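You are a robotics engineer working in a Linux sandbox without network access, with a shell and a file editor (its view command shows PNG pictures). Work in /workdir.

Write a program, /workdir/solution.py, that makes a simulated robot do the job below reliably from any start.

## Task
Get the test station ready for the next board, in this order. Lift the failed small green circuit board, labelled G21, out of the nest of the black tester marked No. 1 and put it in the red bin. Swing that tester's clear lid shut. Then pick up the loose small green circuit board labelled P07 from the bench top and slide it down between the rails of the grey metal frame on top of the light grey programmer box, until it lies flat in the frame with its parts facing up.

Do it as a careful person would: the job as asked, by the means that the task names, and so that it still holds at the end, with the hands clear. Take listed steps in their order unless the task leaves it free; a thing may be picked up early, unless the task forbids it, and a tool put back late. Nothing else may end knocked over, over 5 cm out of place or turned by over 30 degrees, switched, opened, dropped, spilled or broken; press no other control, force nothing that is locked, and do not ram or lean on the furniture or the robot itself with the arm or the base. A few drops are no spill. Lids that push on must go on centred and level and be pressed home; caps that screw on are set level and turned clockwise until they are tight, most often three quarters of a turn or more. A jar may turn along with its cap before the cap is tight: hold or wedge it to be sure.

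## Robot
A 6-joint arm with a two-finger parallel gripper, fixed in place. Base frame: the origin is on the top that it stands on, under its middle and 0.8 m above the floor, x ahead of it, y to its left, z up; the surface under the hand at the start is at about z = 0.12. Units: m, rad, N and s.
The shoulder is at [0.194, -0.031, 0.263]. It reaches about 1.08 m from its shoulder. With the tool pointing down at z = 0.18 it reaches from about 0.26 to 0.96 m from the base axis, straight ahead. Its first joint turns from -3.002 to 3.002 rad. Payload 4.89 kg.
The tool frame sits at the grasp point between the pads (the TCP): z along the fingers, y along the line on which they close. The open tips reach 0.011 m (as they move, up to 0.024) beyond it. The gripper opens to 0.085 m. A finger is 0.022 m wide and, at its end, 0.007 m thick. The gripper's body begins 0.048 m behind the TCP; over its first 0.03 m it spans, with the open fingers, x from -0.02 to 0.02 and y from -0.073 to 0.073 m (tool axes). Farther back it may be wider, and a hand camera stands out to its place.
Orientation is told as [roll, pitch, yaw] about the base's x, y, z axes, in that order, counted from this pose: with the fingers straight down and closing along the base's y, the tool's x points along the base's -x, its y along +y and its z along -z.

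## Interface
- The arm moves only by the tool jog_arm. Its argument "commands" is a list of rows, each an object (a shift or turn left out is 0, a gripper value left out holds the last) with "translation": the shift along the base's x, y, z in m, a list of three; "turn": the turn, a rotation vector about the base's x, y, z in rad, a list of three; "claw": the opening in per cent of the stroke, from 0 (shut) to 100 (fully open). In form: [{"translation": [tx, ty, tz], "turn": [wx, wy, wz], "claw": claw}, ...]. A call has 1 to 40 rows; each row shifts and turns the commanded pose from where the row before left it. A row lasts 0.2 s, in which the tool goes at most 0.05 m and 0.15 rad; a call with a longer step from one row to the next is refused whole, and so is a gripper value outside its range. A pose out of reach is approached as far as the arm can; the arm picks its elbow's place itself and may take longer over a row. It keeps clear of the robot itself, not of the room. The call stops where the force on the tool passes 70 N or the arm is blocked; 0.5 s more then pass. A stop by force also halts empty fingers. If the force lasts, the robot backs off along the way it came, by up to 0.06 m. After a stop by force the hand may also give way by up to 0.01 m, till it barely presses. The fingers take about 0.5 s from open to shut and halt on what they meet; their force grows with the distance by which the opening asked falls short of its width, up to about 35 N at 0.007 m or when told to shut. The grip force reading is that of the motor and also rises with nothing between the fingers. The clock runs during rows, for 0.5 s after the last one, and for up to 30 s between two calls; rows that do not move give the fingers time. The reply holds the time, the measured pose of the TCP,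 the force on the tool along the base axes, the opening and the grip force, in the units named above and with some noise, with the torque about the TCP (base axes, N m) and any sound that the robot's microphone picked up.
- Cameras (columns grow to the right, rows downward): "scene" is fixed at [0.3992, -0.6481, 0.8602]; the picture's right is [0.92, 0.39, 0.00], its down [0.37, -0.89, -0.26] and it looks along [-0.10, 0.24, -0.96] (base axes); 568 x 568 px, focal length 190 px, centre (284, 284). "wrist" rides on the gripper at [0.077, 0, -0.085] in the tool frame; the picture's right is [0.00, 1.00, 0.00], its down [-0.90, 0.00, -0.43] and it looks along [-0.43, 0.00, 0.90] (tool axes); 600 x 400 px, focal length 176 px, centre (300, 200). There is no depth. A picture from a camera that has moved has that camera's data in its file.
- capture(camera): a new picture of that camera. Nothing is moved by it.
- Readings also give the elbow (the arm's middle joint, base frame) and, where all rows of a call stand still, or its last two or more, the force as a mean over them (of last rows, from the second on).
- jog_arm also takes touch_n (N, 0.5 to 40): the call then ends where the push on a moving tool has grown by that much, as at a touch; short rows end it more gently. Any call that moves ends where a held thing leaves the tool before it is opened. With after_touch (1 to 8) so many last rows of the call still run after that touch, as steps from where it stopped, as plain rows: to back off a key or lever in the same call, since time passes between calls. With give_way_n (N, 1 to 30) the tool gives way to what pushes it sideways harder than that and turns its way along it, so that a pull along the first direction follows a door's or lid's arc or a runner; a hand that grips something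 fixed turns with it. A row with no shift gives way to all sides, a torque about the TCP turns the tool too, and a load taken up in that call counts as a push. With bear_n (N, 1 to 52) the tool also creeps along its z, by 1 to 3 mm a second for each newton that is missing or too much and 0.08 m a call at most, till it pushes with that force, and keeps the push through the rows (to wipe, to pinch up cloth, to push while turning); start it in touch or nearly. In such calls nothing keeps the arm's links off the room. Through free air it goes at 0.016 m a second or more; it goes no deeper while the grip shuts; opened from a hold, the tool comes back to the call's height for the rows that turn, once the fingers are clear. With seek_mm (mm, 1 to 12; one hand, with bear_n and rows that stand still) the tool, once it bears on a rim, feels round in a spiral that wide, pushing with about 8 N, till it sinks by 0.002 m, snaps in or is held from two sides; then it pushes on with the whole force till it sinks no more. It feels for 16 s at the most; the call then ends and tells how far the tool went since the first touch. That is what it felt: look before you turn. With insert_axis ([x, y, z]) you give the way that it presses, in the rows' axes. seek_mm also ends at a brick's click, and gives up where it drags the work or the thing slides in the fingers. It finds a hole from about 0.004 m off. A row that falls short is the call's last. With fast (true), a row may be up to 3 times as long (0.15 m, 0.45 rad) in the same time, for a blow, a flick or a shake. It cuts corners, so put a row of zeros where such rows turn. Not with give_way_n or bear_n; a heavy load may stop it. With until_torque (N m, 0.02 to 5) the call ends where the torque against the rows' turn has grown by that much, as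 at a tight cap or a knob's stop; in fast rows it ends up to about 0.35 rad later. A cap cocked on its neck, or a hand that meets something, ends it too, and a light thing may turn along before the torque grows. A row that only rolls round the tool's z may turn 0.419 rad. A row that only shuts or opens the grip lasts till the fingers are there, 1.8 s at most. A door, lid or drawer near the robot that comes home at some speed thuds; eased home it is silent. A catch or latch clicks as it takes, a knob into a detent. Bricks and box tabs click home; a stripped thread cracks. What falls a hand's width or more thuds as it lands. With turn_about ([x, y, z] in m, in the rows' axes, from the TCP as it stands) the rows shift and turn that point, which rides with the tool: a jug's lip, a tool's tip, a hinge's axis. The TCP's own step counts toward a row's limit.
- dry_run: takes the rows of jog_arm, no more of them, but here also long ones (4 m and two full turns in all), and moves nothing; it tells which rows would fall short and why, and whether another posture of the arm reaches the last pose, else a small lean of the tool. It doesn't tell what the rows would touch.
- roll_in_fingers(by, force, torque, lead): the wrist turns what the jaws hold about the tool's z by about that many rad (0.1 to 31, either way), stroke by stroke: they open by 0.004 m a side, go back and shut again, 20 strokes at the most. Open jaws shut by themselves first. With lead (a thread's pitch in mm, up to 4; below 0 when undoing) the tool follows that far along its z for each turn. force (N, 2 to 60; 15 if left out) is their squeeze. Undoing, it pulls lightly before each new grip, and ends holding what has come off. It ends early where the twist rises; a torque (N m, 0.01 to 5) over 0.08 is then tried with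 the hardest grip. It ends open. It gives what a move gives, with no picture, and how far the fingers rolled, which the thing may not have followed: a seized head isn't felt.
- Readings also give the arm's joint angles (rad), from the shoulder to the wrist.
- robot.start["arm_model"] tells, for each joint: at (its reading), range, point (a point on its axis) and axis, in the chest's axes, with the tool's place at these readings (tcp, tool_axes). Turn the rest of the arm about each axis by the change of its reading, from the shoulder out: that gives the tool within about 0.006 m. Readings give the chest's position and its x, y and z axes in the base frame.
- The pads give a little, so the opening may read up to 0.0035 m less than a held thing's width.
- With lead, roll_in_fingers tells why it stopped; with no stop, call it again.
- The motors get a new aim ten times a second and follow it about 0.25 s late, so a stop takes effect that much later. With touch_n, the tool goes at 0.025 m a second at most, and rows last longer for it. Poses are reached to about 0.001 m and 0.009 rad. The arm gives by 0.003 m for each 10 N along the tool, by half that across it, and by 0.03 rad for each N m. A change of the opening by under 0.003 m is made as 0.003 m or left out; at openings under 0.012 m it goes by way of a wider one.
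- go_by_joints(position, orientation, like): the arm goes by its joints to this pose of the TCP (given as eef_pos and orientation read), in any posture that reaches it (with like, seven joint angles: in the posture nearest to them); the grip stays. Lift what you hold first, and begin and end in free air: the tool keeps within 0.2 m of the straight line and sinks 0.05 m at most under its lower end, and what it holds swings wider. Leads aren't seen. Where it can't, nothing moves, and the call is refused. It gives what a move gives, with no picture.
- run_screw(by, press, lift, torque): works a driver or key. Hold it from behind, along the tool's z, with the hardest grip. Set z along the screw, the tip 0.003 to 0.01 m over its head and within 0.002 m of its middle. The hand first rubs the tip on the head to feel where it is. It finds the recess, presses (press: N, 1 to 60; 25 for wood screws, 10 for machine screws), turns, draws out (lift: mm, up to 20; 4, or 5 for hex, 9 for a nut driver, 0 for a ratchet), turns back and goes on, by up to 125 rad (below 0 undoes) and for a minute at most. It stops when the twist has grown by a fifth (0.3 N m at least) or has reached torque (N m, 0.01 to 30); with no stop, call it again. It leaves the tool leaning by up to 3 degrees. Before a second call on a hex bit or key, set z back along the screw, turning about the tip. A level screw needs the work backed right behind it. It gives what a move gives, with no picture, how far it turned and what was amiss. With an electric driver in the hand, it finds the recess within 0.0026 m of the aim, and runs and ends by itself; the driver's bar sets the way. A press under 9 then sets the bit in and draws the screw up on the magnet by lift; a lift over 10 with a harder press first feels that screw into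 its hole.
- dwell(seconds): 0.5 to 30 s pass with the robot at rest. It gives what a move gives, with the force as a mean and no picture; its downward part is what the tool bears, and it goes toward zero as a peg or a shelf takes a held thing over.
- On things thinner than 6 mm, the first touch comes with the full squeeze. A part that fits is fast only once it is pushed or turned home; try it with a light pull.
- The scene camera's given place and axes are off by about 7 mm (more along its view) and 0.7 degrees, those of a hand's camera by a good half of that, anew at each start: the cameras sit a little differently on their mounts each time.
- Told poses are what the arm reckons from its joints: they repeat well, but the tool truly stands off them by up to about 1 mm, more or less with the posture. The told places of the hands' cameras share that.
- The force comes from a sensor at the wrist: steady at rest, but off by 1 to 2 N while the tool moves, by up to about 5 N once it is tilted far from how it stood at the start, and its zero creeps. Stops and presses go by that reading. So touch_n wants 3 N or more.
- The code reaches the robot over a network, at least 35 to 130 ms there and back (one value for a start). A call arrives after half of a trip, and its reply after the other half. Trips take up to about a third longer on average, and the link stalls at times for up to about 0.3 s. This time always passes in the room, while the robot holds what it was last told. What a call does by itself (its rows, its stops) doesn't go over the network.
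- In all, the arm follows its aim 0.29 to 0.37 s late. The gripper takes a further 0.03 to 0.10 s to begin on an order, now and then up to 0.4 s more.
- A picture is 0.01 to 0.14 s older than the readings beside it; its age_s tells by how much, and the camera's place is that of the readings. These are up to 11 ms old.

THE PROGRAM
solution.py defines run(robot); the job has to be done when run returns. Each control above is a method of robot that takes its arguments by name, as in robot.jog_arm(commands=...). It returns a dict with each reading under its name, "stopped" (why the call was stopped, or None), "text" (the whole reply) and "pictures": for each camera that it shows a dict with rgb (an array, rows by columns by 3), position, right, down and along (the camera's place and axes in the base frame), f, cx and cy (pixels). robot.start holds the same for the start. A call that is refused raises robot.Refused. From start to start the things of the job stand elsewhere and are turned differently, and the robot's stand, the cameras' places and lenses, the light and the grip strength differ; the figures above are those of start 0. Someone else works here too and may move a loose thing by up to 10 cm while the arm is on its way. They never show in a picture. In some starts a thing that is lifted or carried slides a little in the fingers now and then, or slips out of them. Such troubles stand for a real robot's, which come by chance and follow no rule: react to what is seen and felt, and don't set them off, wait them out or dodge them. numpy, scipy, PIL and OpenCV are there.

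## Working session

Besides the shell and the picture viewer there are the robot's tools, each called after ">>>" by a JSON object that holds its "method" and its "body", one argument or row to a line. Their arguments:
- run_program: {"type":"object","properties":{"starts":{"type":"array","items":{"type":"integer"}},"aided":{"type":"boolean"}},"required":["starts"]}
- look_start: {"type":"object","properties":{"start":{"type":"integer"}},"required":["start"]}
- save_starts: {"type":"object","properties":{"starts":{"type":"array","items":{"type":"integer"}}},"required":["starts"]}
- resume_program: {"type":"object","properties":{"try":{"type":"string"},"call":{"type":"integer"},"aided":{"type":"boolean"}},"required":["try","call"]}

Start 0 reads:
time: 0.0
eef_pos: [0.0882, -0.4659, 0.549]
orientation: [0.0, 0.0, -0.002]
force: [0.0, 0.0, 0.0]
moment: [0.0, 0.0, 0.0]
opening: 0.0851
gripper_force: 0.2
joint angles: [-1.801, -0.073, 0.0, 1.375, 1.302, 1.571, -1.799]
elbow: [0.0739, 0.0281, 0.6869]
chest position: [0.0001, -0.0002, 0.2629]
chest axes: [[1.0, -0.0004, 0.0], [0.0004, 1.0, 0.0], [0.0, 0.0, 1.0]]
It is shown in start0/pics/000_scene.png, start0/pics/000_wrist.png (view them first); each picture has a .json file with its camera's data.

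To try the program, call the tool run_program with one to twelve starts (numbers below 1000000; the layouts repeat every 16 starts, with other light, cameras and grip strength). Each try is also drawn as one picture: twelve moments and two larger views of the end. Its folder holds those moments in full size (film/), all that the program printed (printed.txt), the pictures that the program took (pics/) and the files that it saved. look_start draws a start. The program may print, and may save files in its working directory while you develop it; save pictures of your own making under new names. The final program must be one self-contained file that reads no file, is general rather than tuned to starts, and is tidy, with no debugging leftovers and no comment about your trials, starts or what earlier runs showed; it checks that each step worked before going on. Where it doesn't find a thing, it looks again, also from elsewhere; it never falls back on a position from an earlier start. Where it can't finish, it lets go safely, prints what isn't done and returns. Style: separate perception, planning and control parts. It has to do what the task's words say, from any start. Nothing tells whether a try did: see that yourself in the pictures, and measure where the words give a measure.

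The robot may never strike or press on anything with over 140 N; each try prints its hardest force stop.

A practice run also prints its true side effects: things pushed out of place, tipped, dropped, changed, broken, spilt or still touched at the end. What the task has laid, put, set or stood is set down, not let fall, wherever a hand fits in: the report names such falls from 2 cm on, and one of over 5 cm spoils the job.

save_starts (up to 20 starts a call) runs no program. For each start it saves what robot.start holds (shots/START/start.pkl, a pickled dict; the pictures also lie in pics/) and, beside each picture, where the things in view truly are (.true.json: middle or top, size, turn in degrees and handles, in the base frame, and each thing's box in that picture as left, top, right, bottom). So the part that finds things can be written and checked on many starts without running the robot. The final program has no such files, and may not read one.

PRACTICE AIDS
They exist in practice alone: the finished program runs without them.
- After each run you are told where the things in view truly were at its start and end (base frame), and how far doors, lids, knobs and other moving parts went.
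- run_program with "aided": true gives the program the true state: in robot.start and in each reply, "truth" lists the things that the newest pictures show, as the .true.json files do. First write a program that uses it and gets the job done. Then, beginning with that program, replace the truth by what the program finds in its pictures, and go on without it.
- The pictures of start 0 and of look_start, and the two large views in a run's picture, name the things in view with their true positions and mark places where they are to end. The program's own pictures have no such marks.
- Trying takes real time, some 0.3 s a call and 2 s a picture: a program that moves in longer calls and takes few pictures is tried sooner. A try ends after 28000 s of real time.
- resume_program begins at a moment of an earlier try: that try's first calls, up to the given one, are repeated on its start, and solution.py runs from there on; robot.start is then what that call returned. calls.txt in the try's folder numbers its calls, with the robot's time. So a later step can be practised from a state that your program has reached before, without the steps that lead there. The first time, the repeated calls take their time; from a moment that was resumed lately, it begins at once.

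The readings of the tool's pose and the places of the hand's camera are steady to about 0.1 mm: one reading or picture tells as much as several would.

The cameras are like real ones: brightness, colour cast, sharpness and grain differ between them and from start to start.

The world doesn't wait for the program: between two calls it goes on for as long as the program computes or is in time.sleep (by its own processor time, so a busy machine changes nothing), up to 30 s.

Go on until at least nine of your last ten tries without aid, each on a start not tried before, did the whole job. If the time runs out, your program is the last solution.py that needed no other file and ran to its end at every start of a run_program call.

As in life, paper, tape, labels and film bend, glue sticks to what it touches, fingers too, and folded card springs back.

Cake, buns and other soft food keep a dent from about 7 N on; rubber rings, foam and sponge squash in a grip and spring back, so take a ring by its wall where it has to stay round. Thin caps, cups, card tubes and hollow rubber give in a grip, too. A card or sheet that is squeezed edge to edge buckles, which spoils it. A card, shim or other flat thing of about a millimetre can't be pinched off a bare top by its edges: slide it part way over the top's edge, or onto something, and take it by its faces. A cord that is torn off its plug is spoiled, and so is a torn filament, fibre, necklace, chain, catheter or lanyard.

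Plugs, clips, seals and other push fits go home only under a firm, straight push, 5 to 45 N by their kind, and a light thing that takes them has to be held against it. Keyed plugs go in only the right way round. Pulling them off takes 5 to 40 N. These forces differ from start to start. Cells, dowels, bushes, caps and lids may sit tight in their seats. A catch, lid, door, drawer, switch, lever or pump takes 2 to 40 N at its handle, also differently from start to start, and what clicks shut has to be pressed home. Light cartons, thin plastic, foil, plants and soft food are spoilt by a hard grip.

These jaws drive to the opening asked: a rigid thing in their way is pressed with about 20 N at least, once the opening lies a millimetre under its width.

```bash
cd /workdir; ls -laR . | head -50; cat start0/pics/*.json; nproc; free -g; python3 -c "import cv2, scipy, numpy, sys; print(cv2.__version__, scipy.__version__, numpy.__version__, sys.version)"
```

```text
.:
total 16
drwxr-xr-x  4 agent agent 4096 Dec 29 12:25 .
drwxr-xr-x 22 root  root  4096 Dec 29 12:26 ..
drwxr-xr-x  2 agent agent 4096 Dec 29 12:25 pics
drwxr-xr-x  3 agent agent 4096 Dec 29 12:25 start0

./pics:
total 8
drwxr-xr-x 2 agent agent 4096 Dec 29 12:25 .
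drwxr-xr-x 4 agent agent 4096 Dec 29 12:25 ..

./start0:
total 12
drwxr-xr-x 3 agent agent 4096 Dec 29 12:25 .
drwxr-xr-x 4 agent agent 4096 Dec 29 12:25 ..
drwxr-xr-x 2 agent agent 4096 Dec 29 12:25 pics

./start0/pics:
total 904
drwxr-xr-x 2 agent agent   4096 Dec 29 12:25 .
drwxr-xr-x 3 agent agent   4096 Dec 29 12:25 ..
-rw-r--r-- 1 agent agent    197 Jan  1  1970 000_scene.json
-rw-r--r-- 1 agent agent 526136 Jan  1  1970 000_scene.png
-rw-r--r-- 1 agent agent    197 Jan  1  1970 000_wrist.json
-rw-r--r-- 1 agent agent 378979 Jan  1  1970 000_wrist.png
{"position": [0.3992, -0.6481, 0.8602], "right": [0.9215, 0.3883, 0.0], "down": [0.3747, -0.8891, -0.263], "along": [-0.1021, 0.2424, -0.9648], "f": 190.3, "cx": 284.0, "cy": 284.0, "age_s": 0.079}{"position": [0.0097, -0.4666, 0.6342], "right": [0.0006, 1.0, -0.0017], "down": [0.9031, 0.0002, 0.4295], "along": [0.4295, -0.0017, -0.9031], "f": 176.3, "cx": 300.0, "cy": 200.0, "age_s": 0.097}2
               total        used        free      shared  buff/cache   available
Mem:               3           0           3           0           0           3
Swap:              0           0           0
4.12.0 1.16.1 2.3.5 3.13.15 (main, Aug  5 2026, 12:25:43) [GCC 15.3.0]
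```

View /workdir/start0/pics/000_scene.png

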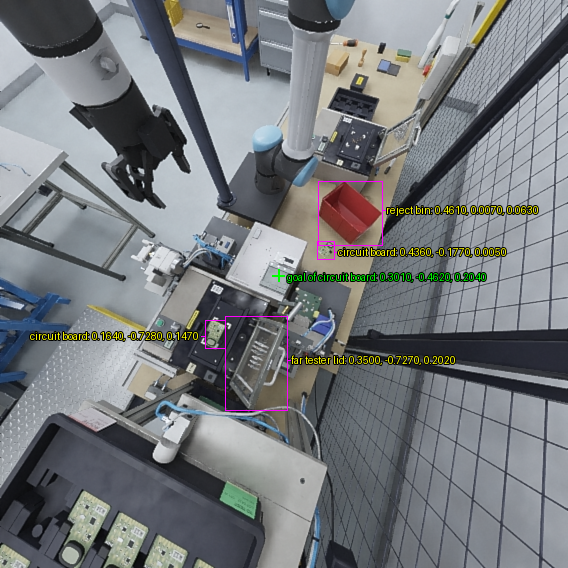

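View /workdir/start0/pics/000_wrist.png

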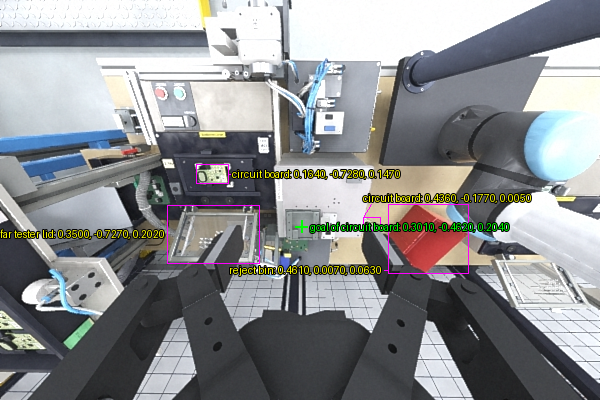

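>>> {"method": "save_starts", "body": {
  "starts": [0,1,2,3,4,5,6,7,8,9,10,11,12,13,14,15]
}}

```text
shots/0: start.pkl, pics/000_scene.true.json, pics/000_wrist.true.json
shots/1: start.pkl, pics/000_scene.true.json, pics/000_wrist.true.json
shots/2: start.pkl, pics/000_scene.true.json, pics/000_wrist.true.json
shots/3: start.pkl, pics/000_scene.true.json, pics/000_wrist.true.json
shots/4: start.pkl, pics/000_scene.true.json, pics/000_wrist.true.json
shots/5: start.pkl, pics/000_scene.true.json, pics/000_wrist.true.json
shots/6: start.pkl, pics/000_scene.true.json, pics/000_wrist.true.json
shots/7: start.pkl, pics/000_scene.true.json, pics/000_wrist.true.json
shots/8: start.pkl, pics/000_scene.true.json, pics/000_wrist.true.json
shots/9: start.pkl, pics/000_scene.true.json, pics/000_wrist.true.json
shots/10: start.pkl, pics/000_scene.true.json, pics/000_wrist.true.json
shots/11: start.pkl, pics/000_scene.true.json, pics/000_wrist.true.json
shots/12: start.pkl, pics/000_scene.true.json, pics/000_wrist.true.json
shots/13: start.pkl, pics/000_scene.true.json, pics/000_wrist.true.json
shots/14: start.pkl, pics/000_scene.true.json, pics/000_wrist.true.json
shots/15: start.pkl, pics/000_scene.true.json, pics/000_wrist.true.json
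```

>>> {"method": "look_start", "body": {
  "start": 1
}}

```text
time: 0.0
eef_pos: [-0.0472, -0.5585, 0.4955]
orientation: [0.0, 0.0, -0.001]
force: [0.0, 0.0, 0.0]
moment: [0.0, 0.0, 0.0]
opening: 0.0853
gripper_force: 0.1
joint angles: [-1.998, 0.152, 0.0, 1.279, 1.431, 1.571, -1.997]
elbow: [0.04, -0.062, 0.683]
chest position: [-0.0001, 0.0001, 0.2628]
chest axes: [[1.0, -0.0004, 0.0], [0.0004, 1.0, 0.0], [0.0, 0.0, 1.0]]
pictures: runs/002_start1/pics/000_scene.png, runs/002_start1/pics/000_wrist.png
```

```bash
cd /workdir; ls -R shots/0 runs; cat shots/0/pics/000_scene.true.json; echo; cat shots/0/pics/000_wrist.true.json; python3 -c "
import pickle
d=pickle.load(open('shots/0/start.pkl','rb'))
for k,v in d.items():
    if k=='pictures':
        for c,p in v.items(): print(c,{a:(b if a!='rgb' else b.shape) for a,b in p.items()})
    else: print(k,':',v)
"
```

```text
runs:
002_start1

runs/002_start1:
pics

runs/002_start1/pics:
000_scene.json
000_scene.png
000_wrist.json
000_wrist.png

shots/0:
pics
start.pkl

shots/0/pics:
000_scene.json
000_scene.png
000_scene.true.json
000_wrist.json
000_wrist.png
000_wrist.true.json
{"time_s": 0.0, "things": [{"name": "circuit board", "centre": [0.164, -0.728, 0.147], "size": [0.056, 0.084, 0.01], "yaw": 180.0, "tilt": 0, "foot_top_z": [0.142, 0.153], "box": [205, 320, 225, 348]}, {"name": "reject bin", "centre": [0.461, 0.007, 0.063], "size": [0.15, 0.235, 0.125], "yaw": 64.0, "tilt": 0, "foot_top_z": [0.0, 0.125], "handles": [[0.564, -0.043, 0.065]], "box": [318, 181, 382, 245]}, {"name": "far tester lid", "centre": [0.35, -0.727, 0.202], "handles": [[0.421, -0.728, 0.23]], "moves": "turns", "axis": [0.0, 1.0, 0.0], "pivot": [0.275, -0.73, 0.145], "now": 128.0, "shut_open": [0.0, 128.0], "box": [225, 316, 287, 410]},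 {"name": "circuit board", "centre": [0.436, -0.177, 0.005], "size": [0.056, 0.084, 0.01], "yaw": -26.0, "tilt": 0, "foot_top_z": [0.0, 0.011], "box": [317, 241, 334, 259]}, {"name": "programmer nest", "top": [0.301, -0.462, 0.204], "size": [0.06, 0.088], "yaw": -90.0}]}
{"time_s": 0.0, "things": [{"name": "circuit board", "centre": [0.164, -0.728, 0.147], "size": [0.056, 0.084, 0.01], "yaw": 180.0, "tilt": 0, "foot_top_z": [0.142, 0.153], "box": [196, 164, 228, 183]}, {"name": "reject bin", "centre": [0.461, 0.007, 0.063], "size": [0.15, 0.235, 0.125], "yaw": 64.0, "tilt": 0, "foot_top_z": [0.0, 0.125], "handles": [[0.564, -0.043, 0.065]], "box": [388, 204, 468, 273]}, {"name": "far tester lid", "centre": [0.35, -0.727, 0.202], "handles": [[0.421, -0.728, 0.23]], "moves": "turns", "axis": [0.0, 1.0, 0.0], "pivot": [0.275, -0.73, 0.145], "now": 128.0, "shut_open": [0.0, 128.0], "box": [167, 205, 259, 263]}, {"name": "circuit board", "centre": [0.436, -0.177, 0.005], "size": [0.056, 0.084, 0.01], "yaw": -26.0, "tilt": 0, "foot_top_z": [0.0, 0.011], "box": [363, 217, 380, 230]}, {"name": "programmer nest", "top": [0.301, -0.462, 0.204], "size": [0.06, 0.088], "yaw": -90.0}]}stopped : None
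text : time: 0.0
eef_pos: [0.0882, -0.4659, 0.549]
orientation: [0.0, 0.0, -0.002]
force: [0.0, 0.0, 0.0]
moment: [0.0, 0.0, 0.0]
opening: 0.0851
gripper_force: 0.2
joint angles: [-1.801, -0.073, 0.0, 1.375, 1.302, 1.571, -1.799]
elbow: [0.0739, 0.0281, 0.6869]
chest position: [0.0001, -0.0002, 0.2629]
chest axes: [[1.0, -0.0004, 0.0], [0.0004, 1.0, 0.0], [0.0, 0.0, 1.0]]
time : 0.0
eef_pos : [0.0882, -0.4659, 0.549]
orientation : [0.0, 0.0, -0.002]
force : [0.0, 0.0, 0.0]
moment : [0.0, 0.0, 0.0]
opening : 0.0851
gripper_force : 0.2
joint angles : [-1.801, -0.073, 0.0, 1.375, 1.302, 1.571, -1.799]
elbow : [0.0739, 0.0281, 0.6869]
chest position : [0.0001, -0.0002, 0.2629]
chest axes : [[1.0, -0.0004, 0.0], [0.0004, 1.0, 0.0], [0.0, 0.0, 1.0]]
scene {'position': array([ 0.3992, -0.6481,  0.8602]), 'right': array([0.9215, 0.3883, 0.    ]), 'down': array([ 0.3747, -0.8891, -0.263 ]), 'along': array([-0.1021,  0.2424, -0.9648]), 'f': 190.3, 'cx': 284.0, 'cy': 284.0, 'age_s': 0.079, 'rgb': (568, 568, 3)}
wrist {'position': array([ 0.0097, -0.4666,  0.6342]), 'right': array([ 6.0e-04,  1.0e+00, -1.7e-03]), 'down': array([9.031e-01, 2.000e-04, 4.295e-01]), 'along': array([ 0.4295, -0.0017, -0.9031]), 'f': 176.3, 'cx': 300.0, 'cy': 200.0, 'age_s': 0.097, 'rgb': (400, 600, 3)}
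arm_model : {'at': [-1.80135, -0.07278, 0.0, 1.37497, 1.30271, 1.57045, -1.80031], 'range': [[-2.96706, 2.96706], [-1.65806, 1.95477], [0.0, 0.0], [0.03491, 2.86234], [-1.15192, 4.76475], [-2.96706, 2.96706], [-3.05433, 3.05433]], 'point': [[0.06, 0.0, 0.0], [0.1943, -0.0315, 0.0], [0.1943, -0.0315, 0.0], [0.0739, 0.0285, 0.4239], [-0.0125, -0.3395, 0.5279], [0.1111, -0.3685, 0.5279], [0.0883, -0.4659, 0.428]], 'axis': [[0.0, 0.0, 1.0], [0.9735, -0.2285, 0.0], [0.0, 0.0, 0.0], [0.9735, -0.2285, 0.0], [-0.9735, 0.2285, 0.0], [0.2285, 0.9735, -0.0005], [0.0002, -0.0006, -1.0]], 'slides': [False, False, False, False, False, False, False], 'tcp': [0.0883, -0.466, 0.2859], 'tool_axes': [[-1.0, 0.0011, -0.0002], [0.0011, 1.0, -0.0006], [0.0002, -0.0006, -1.0]]}
```

View /workdir/runs/002_start1/pics/000_scene.png

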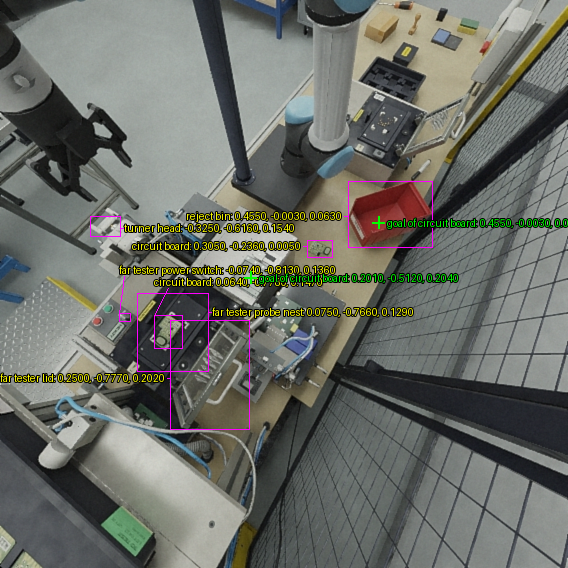

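View /workdir/runs/002_start1/pics/000_wrist.png

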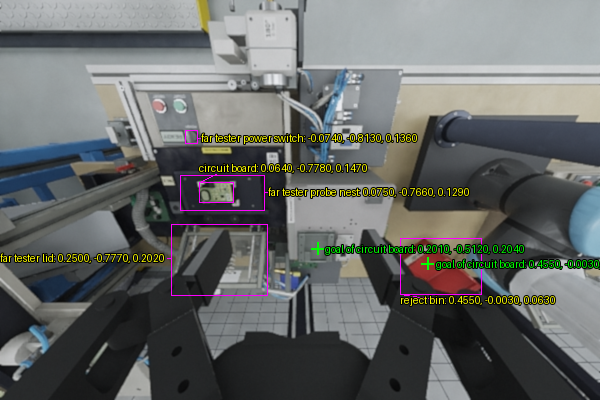

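```bash
cd /workdir; python3 -c "
import pickle,json,numpy as np
np.set_printoptions(precision=3,suppress=True,linewidth=200)
for s in range(16):
    d=pickle.load(open(f'shots/{s}/start.pkl','rb'))
    print('==',s,d['eef_pos'],d['orientation'],d['joint angles'],d['chest position'],d['chest axes'][0])
    p=d['pictures']['scene'];w=d['pictures']['wrist']
    print('  scene',p['position'],p['right'],p['along'],p['f'],p['rgb'].shape,' wrist',w['position']-np.array(d['eef_pos']),w['along'],w['f'],w['rgb'].shape)
    seen=set()
    for c in ['scene','wrist']:
      for t in json.load(open(f'shots/{s}/pics/000_{c}.true.json'))['things']:
        t.pop('box',None)
        k=json.dumps(t)
        if k not in seen:
            seen.add(k); print('   ',c[0],' '.join(f'{a}={b}' for a,b in t.items()))
"
```

```text
== 0 [0.0882, -0.4659, 0.549] [0.0, 0.0, -0.002] [-1.801, -0.073, 0.0, 1.375, 1.302, 1.571, -1.799] [0.0001, -0.0002, 0.2629] [1.0, -0.0004, 0.0]
  scene [ 0.399 -0.648  0.86 ] [0.921 0.388 0.   ] [-0.102  0.242 -0.965] 190.3 (568, 568, 3)  wrist [-0.079 -0.001  0.085] [ 0.429 -0.002 -0.903] 176.3 (400, 600, 3)
    s name=circuit board centre=[0.164, -0.728, 0.147] size=[0.056, 0.084, 0.01] yaw=180.0 tilt=0 foot_top_z=[0.142, 0.153]
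    s name=reject bin centre=[0.461, 0.007, 0.063] size=[0.15, 0.235, 0.125] yaw=64.0 tilt=0 foot_top_z=[0.0, 0.125] handles=[[0.564, -0.043, 0.065]]
    s name=far tester lid centre=[0.35, -0.727, 0.202] handles=[[0.421, -0.728, 0.23]] moves=turns axis=[0.0, 1.0, 0.0] pivot=[0.275, -0.73, 0.145] now=128.0 shut_open=[0.0, 128.0]
    s name=circuit board centre=[0.436, -0.177, 0.005] size=[0.056, 0.084, 0.01] yaw=-26.0 tilt=0 foot_top_z=[0.0, 0.011]
    s name=programmer nest top=[0.301, -0.462, 0.204] size=[0.06, 0.088] yaw=-90.0
== 1 [-0.0472, -0.5585, 0.4955] [0.0, 0.0, -0.001] [-1.998, 0.152, 0.0, 1.279, 1.431, 1.571, -1.997] [-0.0001, 0.0001, 0.2628] [1.0, -0.0004, 0.0]
  scene [ 0.399 -0.648  0.86 ] [0.854 0.521 0.   ] [-0.151  0.248 -0.957] 237.3 (568, 568, 3)  wrist [-0.075 -0.     0.085] [ 0.431  0.001 -0.902] 176.3 (400, 600, 3)
    s name=circuit board centre=[0.064, -0.778, 0.147] size=[0.056, 0.084, 0.01] yaw=180.0 tilt=0 foot_top_z=[0.142, 0.153]
    s name=reject bin centre=[0.455, -0.003, 0.063] size=[0.15, 0.235, 0.125] yaw=-38.0 tilt=0 foot_top_z=[0.0, 0.125] handles=[[0.384, -0.093, 0.065]]
    s name=far tester lid centre=[0.25, -0.777, 0.202] handles=[[0.321, -0.778, 0.23]] moves=turns axis=[0.0, 1.0, 0.0] pivot=[0.175, -0.78, 0.145] now=128.0 shut_open=[0.0, 128.0]
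    s name=circuit board centre=[0.305, -0.236, 0.005] size=[0.056, 0.084, 0.01] yaw=-87.0 tilt=0 foot_top_z=[0.0, 0.011]
    s name=programmer nest top=[0.201, -0.512, 0.204] size=[0.06, 0.088] yaw=-90.0
    s name=far tester probe nest centre=[0.075, -0.766, 0.129] moves=slides axis=[0.0, 0.0, -1.0] now=-0.0 shut_open=[0.0, 0.004]
    s name=far tester power switch centre=[-0.074, -0.813, 0.136] handles=[[-0.074, -0.813, 0.141]] moves=turns axis=[0.0, 0.0, -1.0] pivot=[-0.074, -0.813, 0.123] now=90.0 shut_open=[0.0, 90.0]
    s name=turner head centre=[-0.325, -0.616, 0.154] moves=turns axis=[-1.0, 0.0, 0.0] pivot=[-0.3, -0.605, 0.155] now=0.0 shut_open=[0.0, 180.0]
== 2 [0.0623, -0.4994, 0.4484] [0.0, 0.0, 0.0] [-1.838, -0.026, 0.0, 1.59, 1.564, 1.571, -1.84] [0.0001, 0.0001, 0.263] [1.0, 0.0, 0.0]
  scene [ 0.398 -0.498  0.86 ] [0.549 0.836 0.   ] [-0.3    0.197 -0.933] 190.3 (568, 568, 3)  wrist [-0.078 -0.001  0.085] [ 0.43   0.001 -0.903] 176.3 (400, 600, 3)
    s name=circuit board centre=[0.164, -0.728, 0.147] size=[0.056, 0.084, 0.01] yaw=180.0 tilt=0 foot_top_z=[0.142, 0.153]
    s name=reject bin centre=[0.309, 0.074, 0.063] size=[0.15, 0.235, 0.125] yaw=14.0 tilt=0 foot_top_z=[0.0, 0.125] handles=[[0.337, -0.037, 0.065]]
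    s name=far tester lid centre=[0.35, -0.727, 0.202] handles=[[0.421, -0.728, 0.23]] moves=turns axis=[0.0, 1.0, 0.0] pivot=[0.275, -0.73, 0.145] now=128.0 shut_open=[0.0, 128.0]
    s name=circuit board centre=[0.42, -0.197, 0.005] size=[0.056, 0.084, 0.01] yaw=-87.0 tilt=0 foot_top_z=[0.0, 0.011]
    s name=programmer nest top=[0.301, -0.462, 0.204] size=[0.06, 0.088] yaw=-90.0
    s name=far tester probe nest centre=[0.175, -0.716, 0.129] moves=slides axis=[0.0, 0.0, -1.0] now=-0.0 shut_open=[0.0, 0.004]
    s name=far tester power switch centre=[0.026, -0.763, 0.136] handles=[[0.026, -0.763, 0.141]] moves=turns axis=[0.0, 0.0, -1.0] pivot=[0.026, -0.763, 0.123] now=90.0 shut_open=[0.0, 90.0]
    s name=turner head centre=[-0.224, -0.566, 0.154] moves=turns axis=[-1.0, 0.0, 0.0] pivot=[-0.2, -0.555, 0.155] now=0.0 shut_open=[0.0, 180.0]
    s name=far tester start button centre=[-0.038, -0.772, 0.131] handles=[[-0.038, -0.772, 0.136]] moves=slides axis=[0.0, 0.0, -1.0] now=-0.0 shut_open=[0.0, 0.004]
== 3 [0.2883, -0.4807, 0.4735] [0.002, 0.002, -0.002] [-1.381, 0.058, 0.0, 1.44, 1.497, 1.573, -1.381] [-0.0, 0.0001, 0.2629] [1.0, 0.0, 0.0]
  scene [ 0.399 -0.648  0.86 ] [0.826 0.563 0.   ] [-0.134  0.197 -0.971] 248.0 (568, 568, 3)  wrist [-0.078 -0.002  0.086] [ 0.429 -0.    -0.903] 176.3 (400, 600, 3)
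    s name=circuit board centre=[0.164, -0.778, 0.147] size=[0.056, 0.084, 0.01] yaw=180.0 tilt=0 foot_top_z=[0.142, 0.153]
    s name=reject bin centre=[0.362, 0.022, 0.063] size=[0.15, 0.235, 0.125] yaw=132.0 tilt=0 foot_top_z=[0.0, 0.125] handles=[[0.448, 0.098, 0.065]]
    s name=far tester lid centre=[0.35, -0.777, 0.202] handles=[[0.421, -0.778, 0.23]] moves=turns axis=[0.0, 1.0, 0.0] pivot=[0.275, -0.78, 0.145] now=128.0 shut_open=[0.0, 128.0]
    s name=circuit board centre=[0.405, -0.171, 0.005] size=[0.056, 0.084, 0.01] yaw=120.0 tilt=0 foot_top_z=[0.0, 0.011]
    s name=programmer nest top=[0.301, -0.512, 0.204] size=[0.06, 0.088] yaw=-90.0
== 4 [0.1371, -0.4542, 0.5411] [0.0, 0.0, 0.0] [-1.698, -0.093, 0.0, 1.412, 1.321, 1.571, -1.698] [0.0, -0.0001, 0.263] [1.0, 0.0, 0.0]
  scene [ 0.398 -0.499  0.86 ] [0.51 0.86 0.  ] [-0.288  0.171 -0.942] 233.2 (568, 568, 3)  wrist [-0.078 -0.001  0.085] [ 0.429 -0.001 -0.903] 176.3 (400, 600, 3)
    s name=circuit board centre=[0.114, -0.728, 0.147] size=[0.056, 0.084, 0.01] yaw=180.0 tilt=0 foot_top_z=[0.142, 0.153]
    s name=reject bin centre=[0.308, 0.097, 0.063] size=[0.15, 0.235, 0.125] yaw=86.0 tilt=0 foot_top_z=[0.0, 0.125] handles=[[0.422, 0.089, 0.065]]
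    s name=far tester lid centre=[0.3, -0.727, 0.202] handles=[[0.371, -0.728, 0.23]] moves=turns axis=[0.0, 1.0, 0.0] pivot=[0.225, -0.73, 0.145] now=128.0 shut_open=[0.0, 128.0]
    s name=circuit board centre=[0.37, -0.241, 0.005] size=[0.056, 0.084, 0.01] yaw=180.0 tilt=0 foot_top_z=[0.0, 0.011]
    s name=programmer nest top=[0.251, -0.462, 0.204] size=[0.06, 0.088] yaw=-90.0
== 5 [0.5258, -0.2601, 0.4442] [0.0, 0.0, 0.0] [-0.763, 0.058, 0.0, 1.515, 1.573, 1.571, -0.763] [-0.0001, 0.0001, 0.263] [1.0, 0.0, 0.0]
  scene [ 0.401 -0.648  0.86 ] [ 0.946 -0.326  0.   ] [ 0.084  0.244 -0.966] 204.6 (568, 568, 3)  wrist [-0.077  0.002  0.085] [ 0.431  0.001 -0.902] 176.3 (400, 600, 3)
    s name=circuit board centre=[0.114, -0.728, 0.147] size=[0.056, 0.084, 0.01] yaw=180.0 tilt=0 foot_top_z=[0.142, 0.153]
    s name=reject bin centre=[0.505, 0.144, 0.063] size=[0.15, 0.235, 0.125] yaw=-11.0 tilt=0 foot_top_z=[0.0, 0.125] handles=[[0.483, 0.032, 0.065]]
    s name=far tester lid centre=[0.3, -0.727, 0.202] handles=[[0.371, -0.728, 0.23]] moves=turns axis=[0.0, 1.0, 0.0] pivot=[0.225, -0.73, 0.145] now=128.0 shut_open=[0.0, 128.0]
    s name=circuit board centre=[0.378, -0.146, 0.005] size=[0.056, 0.084, 0.01] yaw=153.0 tilt=0 foot_top_z=[0.0, 0.011]
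    s name=programmer nest top=[0.251, -0.462, 0.204] size=[0.06, 0.088] yaw=-90.0
    s name=thing centre=[0.485, -0.322, 0.028] size=[0.015, 0.043, 0.055] yaw=180.0 tilt=0 foot_top_z=[0.0, 0.055]
    s name=thing centre=[0.43, -0.322, 0.028] size=[0.015, 0.043, 0.055] yaw=180.0 tilt=0 foot_top_z=[0.0, 0.055]
    s name=thing centre=[0.375, -0.322, 0.028] size=[0.015, 0.043, 0.055] yaw=180.0 tilt=0 foot_top_z=[0.0, 0.055]
== 6 [0.4751, -0.2778, 0.4454] [0.0, 0.0, 0.0] [-0.862, -0.026, 0.0, 1.599, 1.573, 1.571, -0.86] [0.0002, 0.0001, 0.2631] [1.0, 0.0, 0.0]
  scene [0.402 0.494 0.863] [-0.966 -0.26   0.   ] [ 0.192 -0.713 -0.674] 251.1 (568, 568, 3)  wrist [-0.078  0.001  0.085] [ 0.43  -0.002 -0.903] 176.3 (400, 600, 3)
    s name=circuit board centre=[0.114, -0.778, 0.147] size=[0.056, 0.084, 0.01] yaw=180.0 tilt=0 foot_top_z=[0.142, 0.153]
    s name=reject bin centre=[0.484, -0.047, 0.063] size=[0.15, 0.235, 0.125] yaw=51.0 tilt=0 foot_top_z=[0.0, 0.125] handles=[[0.573, -0.119, 0.065]]
    s name=far tester lid centre=[0.3, -0.777, 0.202] handles=[[0.371, -0.778, 0.23]] moves=turns axis=[0.0, 1.0, 0.0] pivot=[0.225, -0.78, 0.145] now=128.0 shut_open=[0.0, 128.0]
    s name=circuit board centre=[0.387, -0.236, 0.005] size=[0.056, 0.084, 0.01] yaw=-96.0 tilt=0 foot_top_z=[0.0, 0.011]
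    s name=programmer nest top=[0.251, -0.512, 0.204] size=[0.06, 0.088] yaw=-90.0
    s name=programmer power switch centre=[0.235, -0.316, 0.103] handles=[[0.235, -0.311, 0.103]] moves=turns axis=[0.0, -1.0, 0.0] pivot=[0.235, -0.329, 0.103] now=90.0 shut_open=[0.0, 90.0]
    s name=thing centre=[0.485, -0.372, 0.028] size=[0.015, 0.043, 0.055] yaw=180.0 tilt=0 foot_top_z=[0.0, 0.055]
    s name=thing centre=[0.43, -0.372, 0.028] size=[0.015, 0.043, 0.055] yaw=180.0 tilt=0 foot_top_z=[0.0, 0.055]
    s name=thing centre=[0.375, -0.372, 0.028] size=[0.015, 0.043, 0.055] yaw=180.0 tilt=0 foot_top_z=[0.0, 0.055]
== 7 [-0.0943, -0.7701, 0.424] [0.0, 0.0, 0.0] [-1.939, 0.763, 0.0, 0.56, 1.325, 1.571, -1.939] [-0.0, -0.0002, 0.263] [1.0, -0.0004, 0.0]
  scene [ 0.398 -0.65   0.86 ] [-0.052  0.999  0.   ] [-0.31  -0.016 -0.951] 200.8 (568, 568, 3)  wrist [-0.078 -0.     0.085] [ 0.429  0.    -0.903] 176.3 (400, 600, 3)
    s name=circuit board centre=[0.114, -0.728, 0.147] size=[0.056, 0.084, 0.01] yaw=180.0 tilt=0 foot_top_z=[0.142, 0.153]
    s name=reject bin centre=[0.455, 0.033, 0.063] size=[0.15, 0.235, 0.125] yaw=-118.0 tilt=0 foot_top_z=[0.0, 0.125] handles=[[0.354, 0.087, 0.065]]
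    s name=far tester lid centre=[0.3, -0.727, 0.202] handles=[[0.371, -0.728, 0.23]] moves=turns axis=[0.0, 1.0, 0.0] pivot=[0.225, -0.73, 0.145] now=128.0 shut_open=[0.0, 128.0]
    s name=circuit board centre=[0.388, -0.19, 0.005] size=[0.056, 0.084, 0.01] yaw=-157.0 tilt=0 foot_top_z=[0.0, 0.011]
    s name=programmer nest top=[0.251, -0.462, 0.204] size=[0.06, 0.088] yaw=-90.0
    s name=far tester start button centre=[-0.088, -0.772, 0.131] handles=[[-0.088, -0.772, 0.136]] moves=slides axis=[0.0, 0.0, -1.0] now=-0.0 shut_open=[0.0, 0.004]
    s name=far tester power switch centre=[-0.024, -0.763, 0.136] handles=[[-0.024, -0.763, 0.141]] moves=turns axis=[0.0, 0.0, -1.0] pivot=[-0.024, -0.763, 0.123] now=90.0 shut_open=[0.0, 90.0]
    s name=far tester reset button centre=[-0.088, -0.818, 0.131] handles=[[-0.088, -0.818, 0.136]] moves=slides axis=[0.0, 0.0, -1.0] now=-0.0 shut_open=[0.0, 0.004]
    s name=tray clamp pad centre=[0.232, -0.901, 0.439] moves=slides axis=[0.0, -1.0, 0.0] now=-0.0 shut_open=[0.0, 0.02]
    s name=far tester probe nest centre=[0.125, -0.716, 0.129] moves=slides axis=[0.0, 0.0, -1.0] now=-0.0 shut_open=[0.0, 0.004]
    s name=circuit board centre=[0.163, -1.048, 0.442] size=[0.056, 0.084, 0.01] yaw=180.0 tilt=0 foot_top_z=[0.437, 0.448]
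    s name=turner head centre=[-0.275, -0.566, 0.154] moves=turns axis=[-1.0, 0.0, 0.0] pivot=[-0.25, -0.555, 0.155] now=0.0 shut_open=[0.0, 180.0]
    s name=turner jaw centre=[-0.292, -0.517, 0.155] moves=slides axis=[0.0, -1.0, 0.0] now=-0.0 shut_open=[0.0, 0.009]
    s name=circuit board centre=[0.089, -1.152, 0.442] size=[0.056, 0.084, 0.01] yaw=180.0 tilt=0 foot_top_z=[0.437, 0.448]
    s name=air shut-off lever centre=[0.062, -0.993, 0.084] handles=[[0.062, -0.993, 0.1]] moves=turns axis=[0.0, -1.0, 0.0] pivot=[0.062, -0.993, 0.062] now=0.0 shut_open=[0.0, 90.0]
    s name=circuit board centre=[0.237, -1.048, 0.442] size=[0.056, 0.084, 0.01] yaw=-179.0 tilt=0 foot_top_z=[0.437, 0.448]
== 8 [0.4327, -0.2746, 0.5338] [0.0, 0.002, 0.0] [-0.927, -0.089, 0.0, 1.429, 1.339, 1.573, -0.927] [0.0001, 0.0, 0.263] [1.0, 0.0, 0.0]
  scene [ 0.398 -0.648  0.86 ] [0.775 0.632 0.   ] [-0.224  0.274 -0.935] 239.8 (568, 568, 3)  wrist [-0.077 -0.001  0.085] [ 0.43  -0.    -0.903] 176.3 (400, 600, 3)
    s name=circuit board centre=[0.114, -0.728, 0.147] size=[0.056, 0.084, 0.01] yaw=180.0 tilt=0 foot_top_z=[0.142, 0.153]
    s name=reject bin centre=[0.296, 0.084, 0.063] size=[0.15, 0.235, 0.125] yaw=-179.0 tilt=0 foot_top_z=[0.0, 0.125] handles=[[0.293, 0.198, 0.065]]
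    s name=far tester lid centre=[0.3, -0.727, 0.202] handles=[[0.371, -0.728, 0.23]] moves=turns axis=[0.0, 1.0, 0.0] pivot=[0.225, -0.73, 0.145] now=128.0 shut_open=[0.0, 128.0]
    s name=circuit board centre=[0.366, -0.185, 0.005] size=[0.056, 0.084, 0.01] yaw=46.0 tilt=0 foot_top_z=[0.0, 0.011]
    s name=programmer nest top=[0.251, -0.462, 0.204] size=[0.06, 0.088] yaw=-90.0
== 9 [-0.0373, -0.5591, 0.4667] [0.0, 0.0, 0.0] [-1.981, 0.141, 0.0, 1.365, 1.508, 1.571, -1.981] [-0.0001, -0.0, 0.2628] [1.0, -0.0004, 0.0]
  scene [ 0.399 -0.648  0.86 ] [0.945 0.327 0.   ] [-0.07   0.203 -0.977] 218.8 (568, 568, 3)  wrist [-0.077  0.002  0.086] [ 0.428 -0.001 -0.904] 176.3 (400, 600, 3)
    s name=circuit board centre=[0.164, -0.728, 0.147] size=[0.056, 0.084, 0.01] yaw=180.0 tilt=0 foot_top_z=[0.142, 0.153]
    s name=reject bin centre=[0.56, -0.029, 0.063] size=[0.15, 0.235, 0.125] yaw=89.0 tilt=0 foot_top_z=[0.0, 0.125] handles=[[0.674, -0.032, 0.065]]
    s name=far tester lid centre=[0.35, -0.727, 0.202] handles=[[0.421, -0.728, 0.23]] moves=turns axis=[0.0, 1.0, 0.0] pivot=[0.275, -0.73, 0.145] now=128.0 shut_open=[0.0, 128.0]
    s name=circuit board centre=[0.432, -0.198, 0.005] size=[0.056, 0.084, 0.01] yaw=35.0 tilt=0 foot_top_z=[0.0, 0.011]
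    s name=programmer nest top=[0.301, -0.462, 0.204] size=[0.06, 0.088] yaw=-90.0
    s name=turner head centre=[-0.225, -0.566, 0.154] moves=turns axis=[-1.0, 0.0, 0.0] pivot=[-0.2, -0.555, 0.155] now=0.0 shut_open=[0.0, 180.0]
    s name=turner jaw centre=[-0.242, -0.517, 0.155] moves=slides axis=[0.0, -1.0, 0.0] now=-0.0 shut_open=[0.0, 0.009]
    s name=far tester power switch centre=[0.026, -0.763, 0.136] handles=[[0.026, -0.763, 0.141]] moves=turns axis=[0.0, 0.0, -1.0] pivot=[0.026, -0.763, 0.123] now=90.0 shut_open=[0.0, 90.0]
    s name=far tester start button centre=[-0.038, -0.772, 0.131] handles=[[-0.038, -0.772, 0.136]] moves=slides axis=[0.0, 0.0, -1.0] now=-0.0 shut_open=[0.0, 0.004]
    s name=far tester reset button centre=[-0.038, -0.818, 0.131] handles=[[-0.038, -0.818, 0.136]] moves=slides axis=[0.0, 0.0, -1.0] now=-0.0 shut_open=[0.0, 0.004]
    s name=far tester probe nest centre=[0.175, -0.716, 0.129] moves=slides axis=[0.0, 0.0, -1.0] now=-0.0 shut_open=[0.0, 0.004]
== 10 [0.0821, -0.4667, 0.5338] [0.0, 0.0, 0.0] [-1.813, -0.08, 0.0, 1.422, 1.342, 1.571, -1.815] [-0.0001, 0.0, 0.2631] [1.0, -0.0004, 0.0]
  scene [ 0.399 -0.648  0.86 ] [0.921 0.39  0.   ] [-0.092  0.217 -0.972] 190.3 (568, 568, 3)  wrist [-0.076 -0.002  0.085] [ 0.43  -0.001 -0.903] 176.3 (400, 600, 3)
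    s name=circuit board centre=[0.164, -0.728, 0.147] size=[0.056, 0.084, 0.01] yaw=180.0 tilt=0 foot_top_z=[0.142, 0.153]
    s name=reject bin centre=[0.451, 0.055, 0.063] size=[0.15, 0.235, 0.125] yaw=-92.0 tilt=0 foot_top_z=[0.0, 0.125] handles=[[0.337, 0.058, 0.065]]
    s name=far tester lid centre=[0.35, -0.727, 0.202] handles=[[0.421, -0.728, 0.23]] moves=turns axis=[0.0, 1.0, 0.0] pivot=[0.275, -0.73, 0.145] now=128.0 shut_open=[0.0, 128.0]
    s name=circuit board centre=[0.44, -0.155, 0.005] size=[0.056, 0.084, 0.01] yaw=3.0 tilt=0 foot_top_z=[0.0, 0.011]
    s name=programmer nest top=[0.301, -0.462, 0.204] size=[0.06, 0.088] yaw=-90.0
== 11 [0.234, -0.5098, 0.4506] [-0.002, 0.0, 0.005] [-1.492, 0.07, 0.0, 1.489, 1.56, 1.573, -1.497] [0.0001, 0.0, 0.2628] [1.0, 0.0, 0.0]
  scene [ 0.398 -0.649  0.86 ] [0.601 0.799 0.   ] [-0.226  0.17  -0.959] 264.0 (568, 568, 3)  wrist [-0.077  0.002  0.085] [ 0.429 -0.    -0.903] 176.3 (400, 600, 3)
    s name=circuit board centre=[0.114, -0.778, 0.147] size=[0.056, 0.084, 0.01] yaw=180.0 tilt=0 foot_top_z=[0.142, 0.153]
    s name=reject bin centre=[0.324, -0.049, 0.063] size=[0.15, 0.235, 0.125] yaw=-39.0 tilt=0 foot_top_z=[0.0, 0.125] handles=[[0.252, -0.138, 0.065]]
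    s name=far tester lid centre=[0.3, -0.777, 0.202] handles=[[0.371, -0.778, 0.23]] moves=turns axis=[0.0, 1.0, 0.0] pivot=[0.225, -0.78, 0.145] now=128.0 shut_open=[0.0, 128.0]
    s name=circuit board centre=[0.37, -0.253, 0.005] size=[0.056, 0.084, 0.01] yaw=180.0 tilt=0 foot_top_z=[0.0, 0.011]
    s name=programmer nest top=[0.251, -0.512, 0.204] size=[0.06, 0.088] yaw=-90.0
    s name=far tester probe nest centre=[0.125, -0.766, 0.129] moves=slides axis=[0.0, 0.0, -1.0] now=-0.0 shut_open=[0.0, 0.004]
    s name=tray clamp pad centre=[0.232, -0.951, 0.439] moves=slides axis=[0.0, -1.0, 0.0] now=-0.0 shut_open=[0.0, 0.02]
== 12 [0.2372, -0.4108, 0.5377] [0.0, 0.0, 0.0] [-1.468, -0.126, 0.0, 1.452, 1.325, 1.571, -1.468] [0.0001, -0.0002, 0.263] [1.0, 0.0, 0.0]
  scene [ 0.399 -0.499  0.86 ] [0.527 0.85  0.   ] [-0.175  0.109 -0.979] 254.0 (568, 568, 3)  wrist [-0.077  0.002  0.085] [ 0.429 -0.001 -0.903] 176.3 (400, 600, 3)
    s name=circuit board centre=[0.064, -0.728, 0.147] size=[0.056, 0.084, 0.01] yaw=180.0 tilt=0 foot_top_z=[0.142, 0.153]
    s name=reject bin centre=[0.47, -0.031, 0.063] size=[0.15, 0.235, 0.125] yaw=-179.0 tilt=0 foot_top_z=[0.0, 0.125] handles=[[0.467, 0.083, 0.065]]
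    s name=far tester lid centre=[0.25, -0.727, 0.202] handles=[[0.321, -0.728, 0.23]] moves=turns axis=[0.0, 1.0, 0.0] pivot=[0.175, -0.73, 0.145] now=128.0 shut_open=[0.0, 128.0]
    s name=circuit board centre=[0.32, -0.231, 0.005] size=[0.056, 0.084, 0.01] yaw=180.0 tilt=0 foot_top_z=[0.0, 0.011]
    s name=programmer nest top=[0.201, -0.462, 0.204] size=[0.06, 0.088] yaw=-90.0
== 13 [0.5082, -0.1815, 0.4639] [0.0, 0.0, -0.002] [-0.665, -0.063, 0.0, 1.587, 1.524, 1.571, -0.663] [0.0001, -0.0001, 0.263] [1.0, -0.0004, 0.0]
  scene [ 0.401 -0.499  0.86 ] [ 0.801 -0.599  0.   ] [ 0.084  0.113 -0.99 ] 190.6 (568, 568, 3)  wrist [-0.078  0.     0.085] [ 0.429  0.    -0.903] 176.3 (400, 600, 3)
    s name=circuit board centre=[0.164, -0.728, 0.147] size=[0.056, 0.084, 0.01] yaw=180.0 tilt=0 foot_top_z=[0.142, 0.153]
    s name=reject bin centre=[0.35, 0.052, 0.063] size=[0.15, 0.235, 0.125] yaw=-91.0 tilt=0 foot_top_z=[0.0, 0.125] handles=[[0.236, 0.053, 0.065]]
    s name=far tester lid centre=[0.35, -0.727, 0.202] handles=[[0.421, -0.728, 0.23]] moves=turns axis=[0.0, 1.0, 0.0] pivot=[0.275, -0.73, 0.145] now=128.0 shut_open=[0.0, 128.0]
    s name=circuit board centre=[0.429, -0.176, 0.005] size=[0.056, 0.084, 0.01] yaw=-105.0 tilt=0 foot_top_z=[0.0, 0.011]
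    s name=programmer nest top=[0.301, -0.462, 0.204] size=[0.06, 0.088] yaw=-90.0
    s name=programmer power switch centre=[0.285, -0.266, 0.103] handles=[[0.285, -0.261, 0.103]] moves=turns axis=[0.0, -1.0, 0.0] pivot=[0.285, -0.279, 0.103] now=90.0 shut_open=[0.0, 90.0]
== 14 [0.0783, -0.4676, 0.5494] [0.0, 0.0, 0.0] [-1.822, -0.07, 0.0, 1.37, 1.302, 1.571, -1.822] [0.0001, 0.0002, 0.2631] [1.0, -0.0004, 0.0]
  scene [ 0.399 -0.648  0.86 ] [0.921 0.389 0.   ] [-0.096  0.227 -0.969] 190.3 (568, 568, 3)  wrist [-0.077 -0.002  0.085] [ 0.43  -0.001 -0.903] 176.3 (400, 600, 3)
    s name=circuit board centre=[0.114, -0.728, 0.147] size=[0.056, 0.084, 0.01] yaw=180.0 tilt=0 foot_top_z=[0.142, 0.153]
    s name=reject bin centre=[0.477, 0.068, 0.063] size=[0.15, 0.235, 0.125] yaw=118.0 tilt=0 foot_top_z=[0.0, 0.125] handles=[[0.578, 0.122, 0.065]]
    s name=far tester lid centre=[0.3, -0.727, 0.202] handles=[[0.371, -0.728, 0.23]] moves=turns axis=[0.0, 1.0, 0.0] pivot=[0.225, -0.73, 0.145] now=128.0 shut_open=[0.0, 128.0]
    s name=circuit board centre=[0.37, -0.206, 0.005] size=[0.056, 0.084, 0.01] yaw=180.0 tilt=0 foot_top_z=[0.0, 0.011]
    s name=programmer nest top=[0.251, -0.462, 0.204] size=[0.06, 0.088] yaw=-90.0
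== 15 [0.4166, -0.3078, 0.5335] [-0.002, 0.0, 0.0] [-1.0, -0.072, 0.0, 1.414, 1.344, 1.571, -1.002] [-0.0001, 0.0001, 0.2631] [1.0, 0.0, 0.0]
  scene [ 0.054 -0.499  0.861] [ 0.148 -0.989  0.   ] [ 0.515  0.077 -0.854] 273.1 (568, 568, 3)  wrist [-0.076 -0.001  0.086] [ 0.43   0.001 -0.903] 176.3 (400, 600, 3)
    s name=circuit board centre=[0.164, -0.728, 0.147] size=[0.056, 0.084, 0.01] yaw=180.0 tilt=0 foot_top_z=[0.142, 0.153]
    s name=reject bin centre=[0.57, 0.092, 0.063] size=[0.15, 0.235, 0.125] yaw=24.0 tilt=0 foot_top_z=[0.0, 0.125] handles=[[0.617, -0.013, 0.065]]
    s name=far tester lid centre=[0.35, -0.727, 0.202] handles=[[0.421, -0.728, 0.23]] moves=turns axis=[0.0, 1.0, 0.0] pivot=[0.275, -0.73, 0.145] now=128.0 shut_open=[0.0, 128.0]
    s name=circuit board centre=[0.42, -0.23, 0.005] size=[0.056, 0.084, 0.01] yaw=180.0 tilt=0 foot_top_z=[0.0, 0.011]
    s name=programmer nest top=[0.301, -0.462, 0.204] size=[0.06, 0.088] yaw=-90.0
```

```bash
mkdir -p /workdir/dev && cd /workdir && cat > dev/base.py <<'EOF'
import numpy as np, pickle, json
from scipy.spatial.transform import Rotation as Rot
R0 = np.diag([-1.0, 1.0, -1.0])
def rot_of(rpy): return Rot.from_euler('xyz', rpy).as_matrix() @ R0
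def ori(yaw=0, pitch=0, roll=0):
    return Rot.from_euler('z', yaw, degrees=True).as_matrix() @ Rot.from_euler('xy', [roll, pitch], degrees=True).as_matrix() @ R0
class Arm:
    def __init__(s, robot):
        s.r = robot; s.last = robot.start
        s.p = np.array(robot.start['eef_pos']); s.R = rot_of(robot.start['orientation']); s.n = 0
    def note(s, rep, tag=''):
        s.last = rep
        print(tag, 't=%.1f' % rep['time'], rep['eef_pos'], rep['orientation'], 'F', rep['force'], 'M', rep['moment'], 'op', rep['opening'], rep['gripper_force'], 'q', rep['joint angles'], 'STOP' if rep['stopped'] else '', rep['stopped'] or '')
    def rows(s, p, R, claw=None, step=0.045, ang=0.14):
        d = np.array(p) - s.p; w = Rot.from_matrix(R @ s.R.T).as_rotvec()
        n = max(1, int(np.ceil(max(np.linalg.norm(d) / step, np.linalg.norm(w) / ang))))
        rows = [dict(translation=list(map(float, d / n)), turn=list(map(float, w / n))) for _ in range(n)]
        if claw is not None:
            for r in rows: r['claw'] = claw
        return rows
    def go(s, p, R=None, claw=None, step=0.045, ang=0.14, tag='', **kw):
        R = s.R if R is None else R
        rows = s.rows(p, R, claw, step, ang)
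        for i in range(0, len(rows), 40):
            rep = s.r.jog_arm(commands=rows[i:i+40], **kw)
            if rep['stopped']: break
        s.note(rep, tag)
        if rep['stopped'] or kw:
            s.p = np.array(rep['eef_pos']); s.R = rot_of(rep['orientation'])
        else:
            s.p = np.array(p, float); s.R = R
        return rep
    def grip(s, claw, n=3):
        rep = s.r.jog_arm(commands=[dict(claw=claw)] * n); s.note(rep, 'grip'); return rep
    def snap(s, name, cam='wrist'):
        rep = s.r.capture(camera=cam)
        pic = dict(rep['pictures'][cam]); pic['truth'] = rep.get('truth'); pic['eef'] = rep.get('eef_pos'); pic['ori'] = rep.get('orientation')
        pickle.dump(pic, open(f'{name}.pkl', 'wb'))
        return pic
EOF
cat > dev/e1.py <<'EOF'
def run(robot):
    a = Arm(robot)
    print(robot.start['truth'])
    rep = a.go([0.2, -0.6, 0.45], ori(0)); print(rep.keys(), rep['pictures'].keys()); print(rep['text'])
    a.snap('a0')
    a.go([0.20, -0.728, 0.30], ori(0)); a.snap('a1')
    a.go([0.164, -0.728, 0.21], ori(0)); a.snap('a2')
    a.go([0.164, -0.728, 0.26], ori(-90)); a.snap('a3')
    a.go([0.164, -0.728, 0.20], ori(-90)); a.snap('a4')
    a.go([0.2, -0.70, 0.35], ori(-90))
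    a.go([0.35, -0.65, 0.35], ori(-90)); a.snap('a5')
    a.go([0.30, -0.462, 0.30], ori(-90)); a.snap('a6')
    a.go([0.30, -0.462, 0.245], ori(-90)); a.snap('a7')
    a.go([0.30, -0.462, 0.245], ori(0)); a.snap('a8')
    a.go([0.33, -0.462, 0.30], ori(0)); a.snap('a9')
    a.go([0.436, -0.177, 0.30], ori(0)); a.snap('a10')
    a.go([0.436, -0.177, 0.16], ori(0)); a.snap('a11')
    a.go([0.436, -0.177, 0.06], ori(-26)); a.snap('a12')
    a.snap('s12', 'scene')
    a.go([0.436, -0.177, 0.3], ori(0))
    a.go([0.46, 0.0, 0.3], ori(0)); a.snap('a13')
EOF
cat dev/base.py dev/e1.py > solution.py
```

```text
(no output)
```

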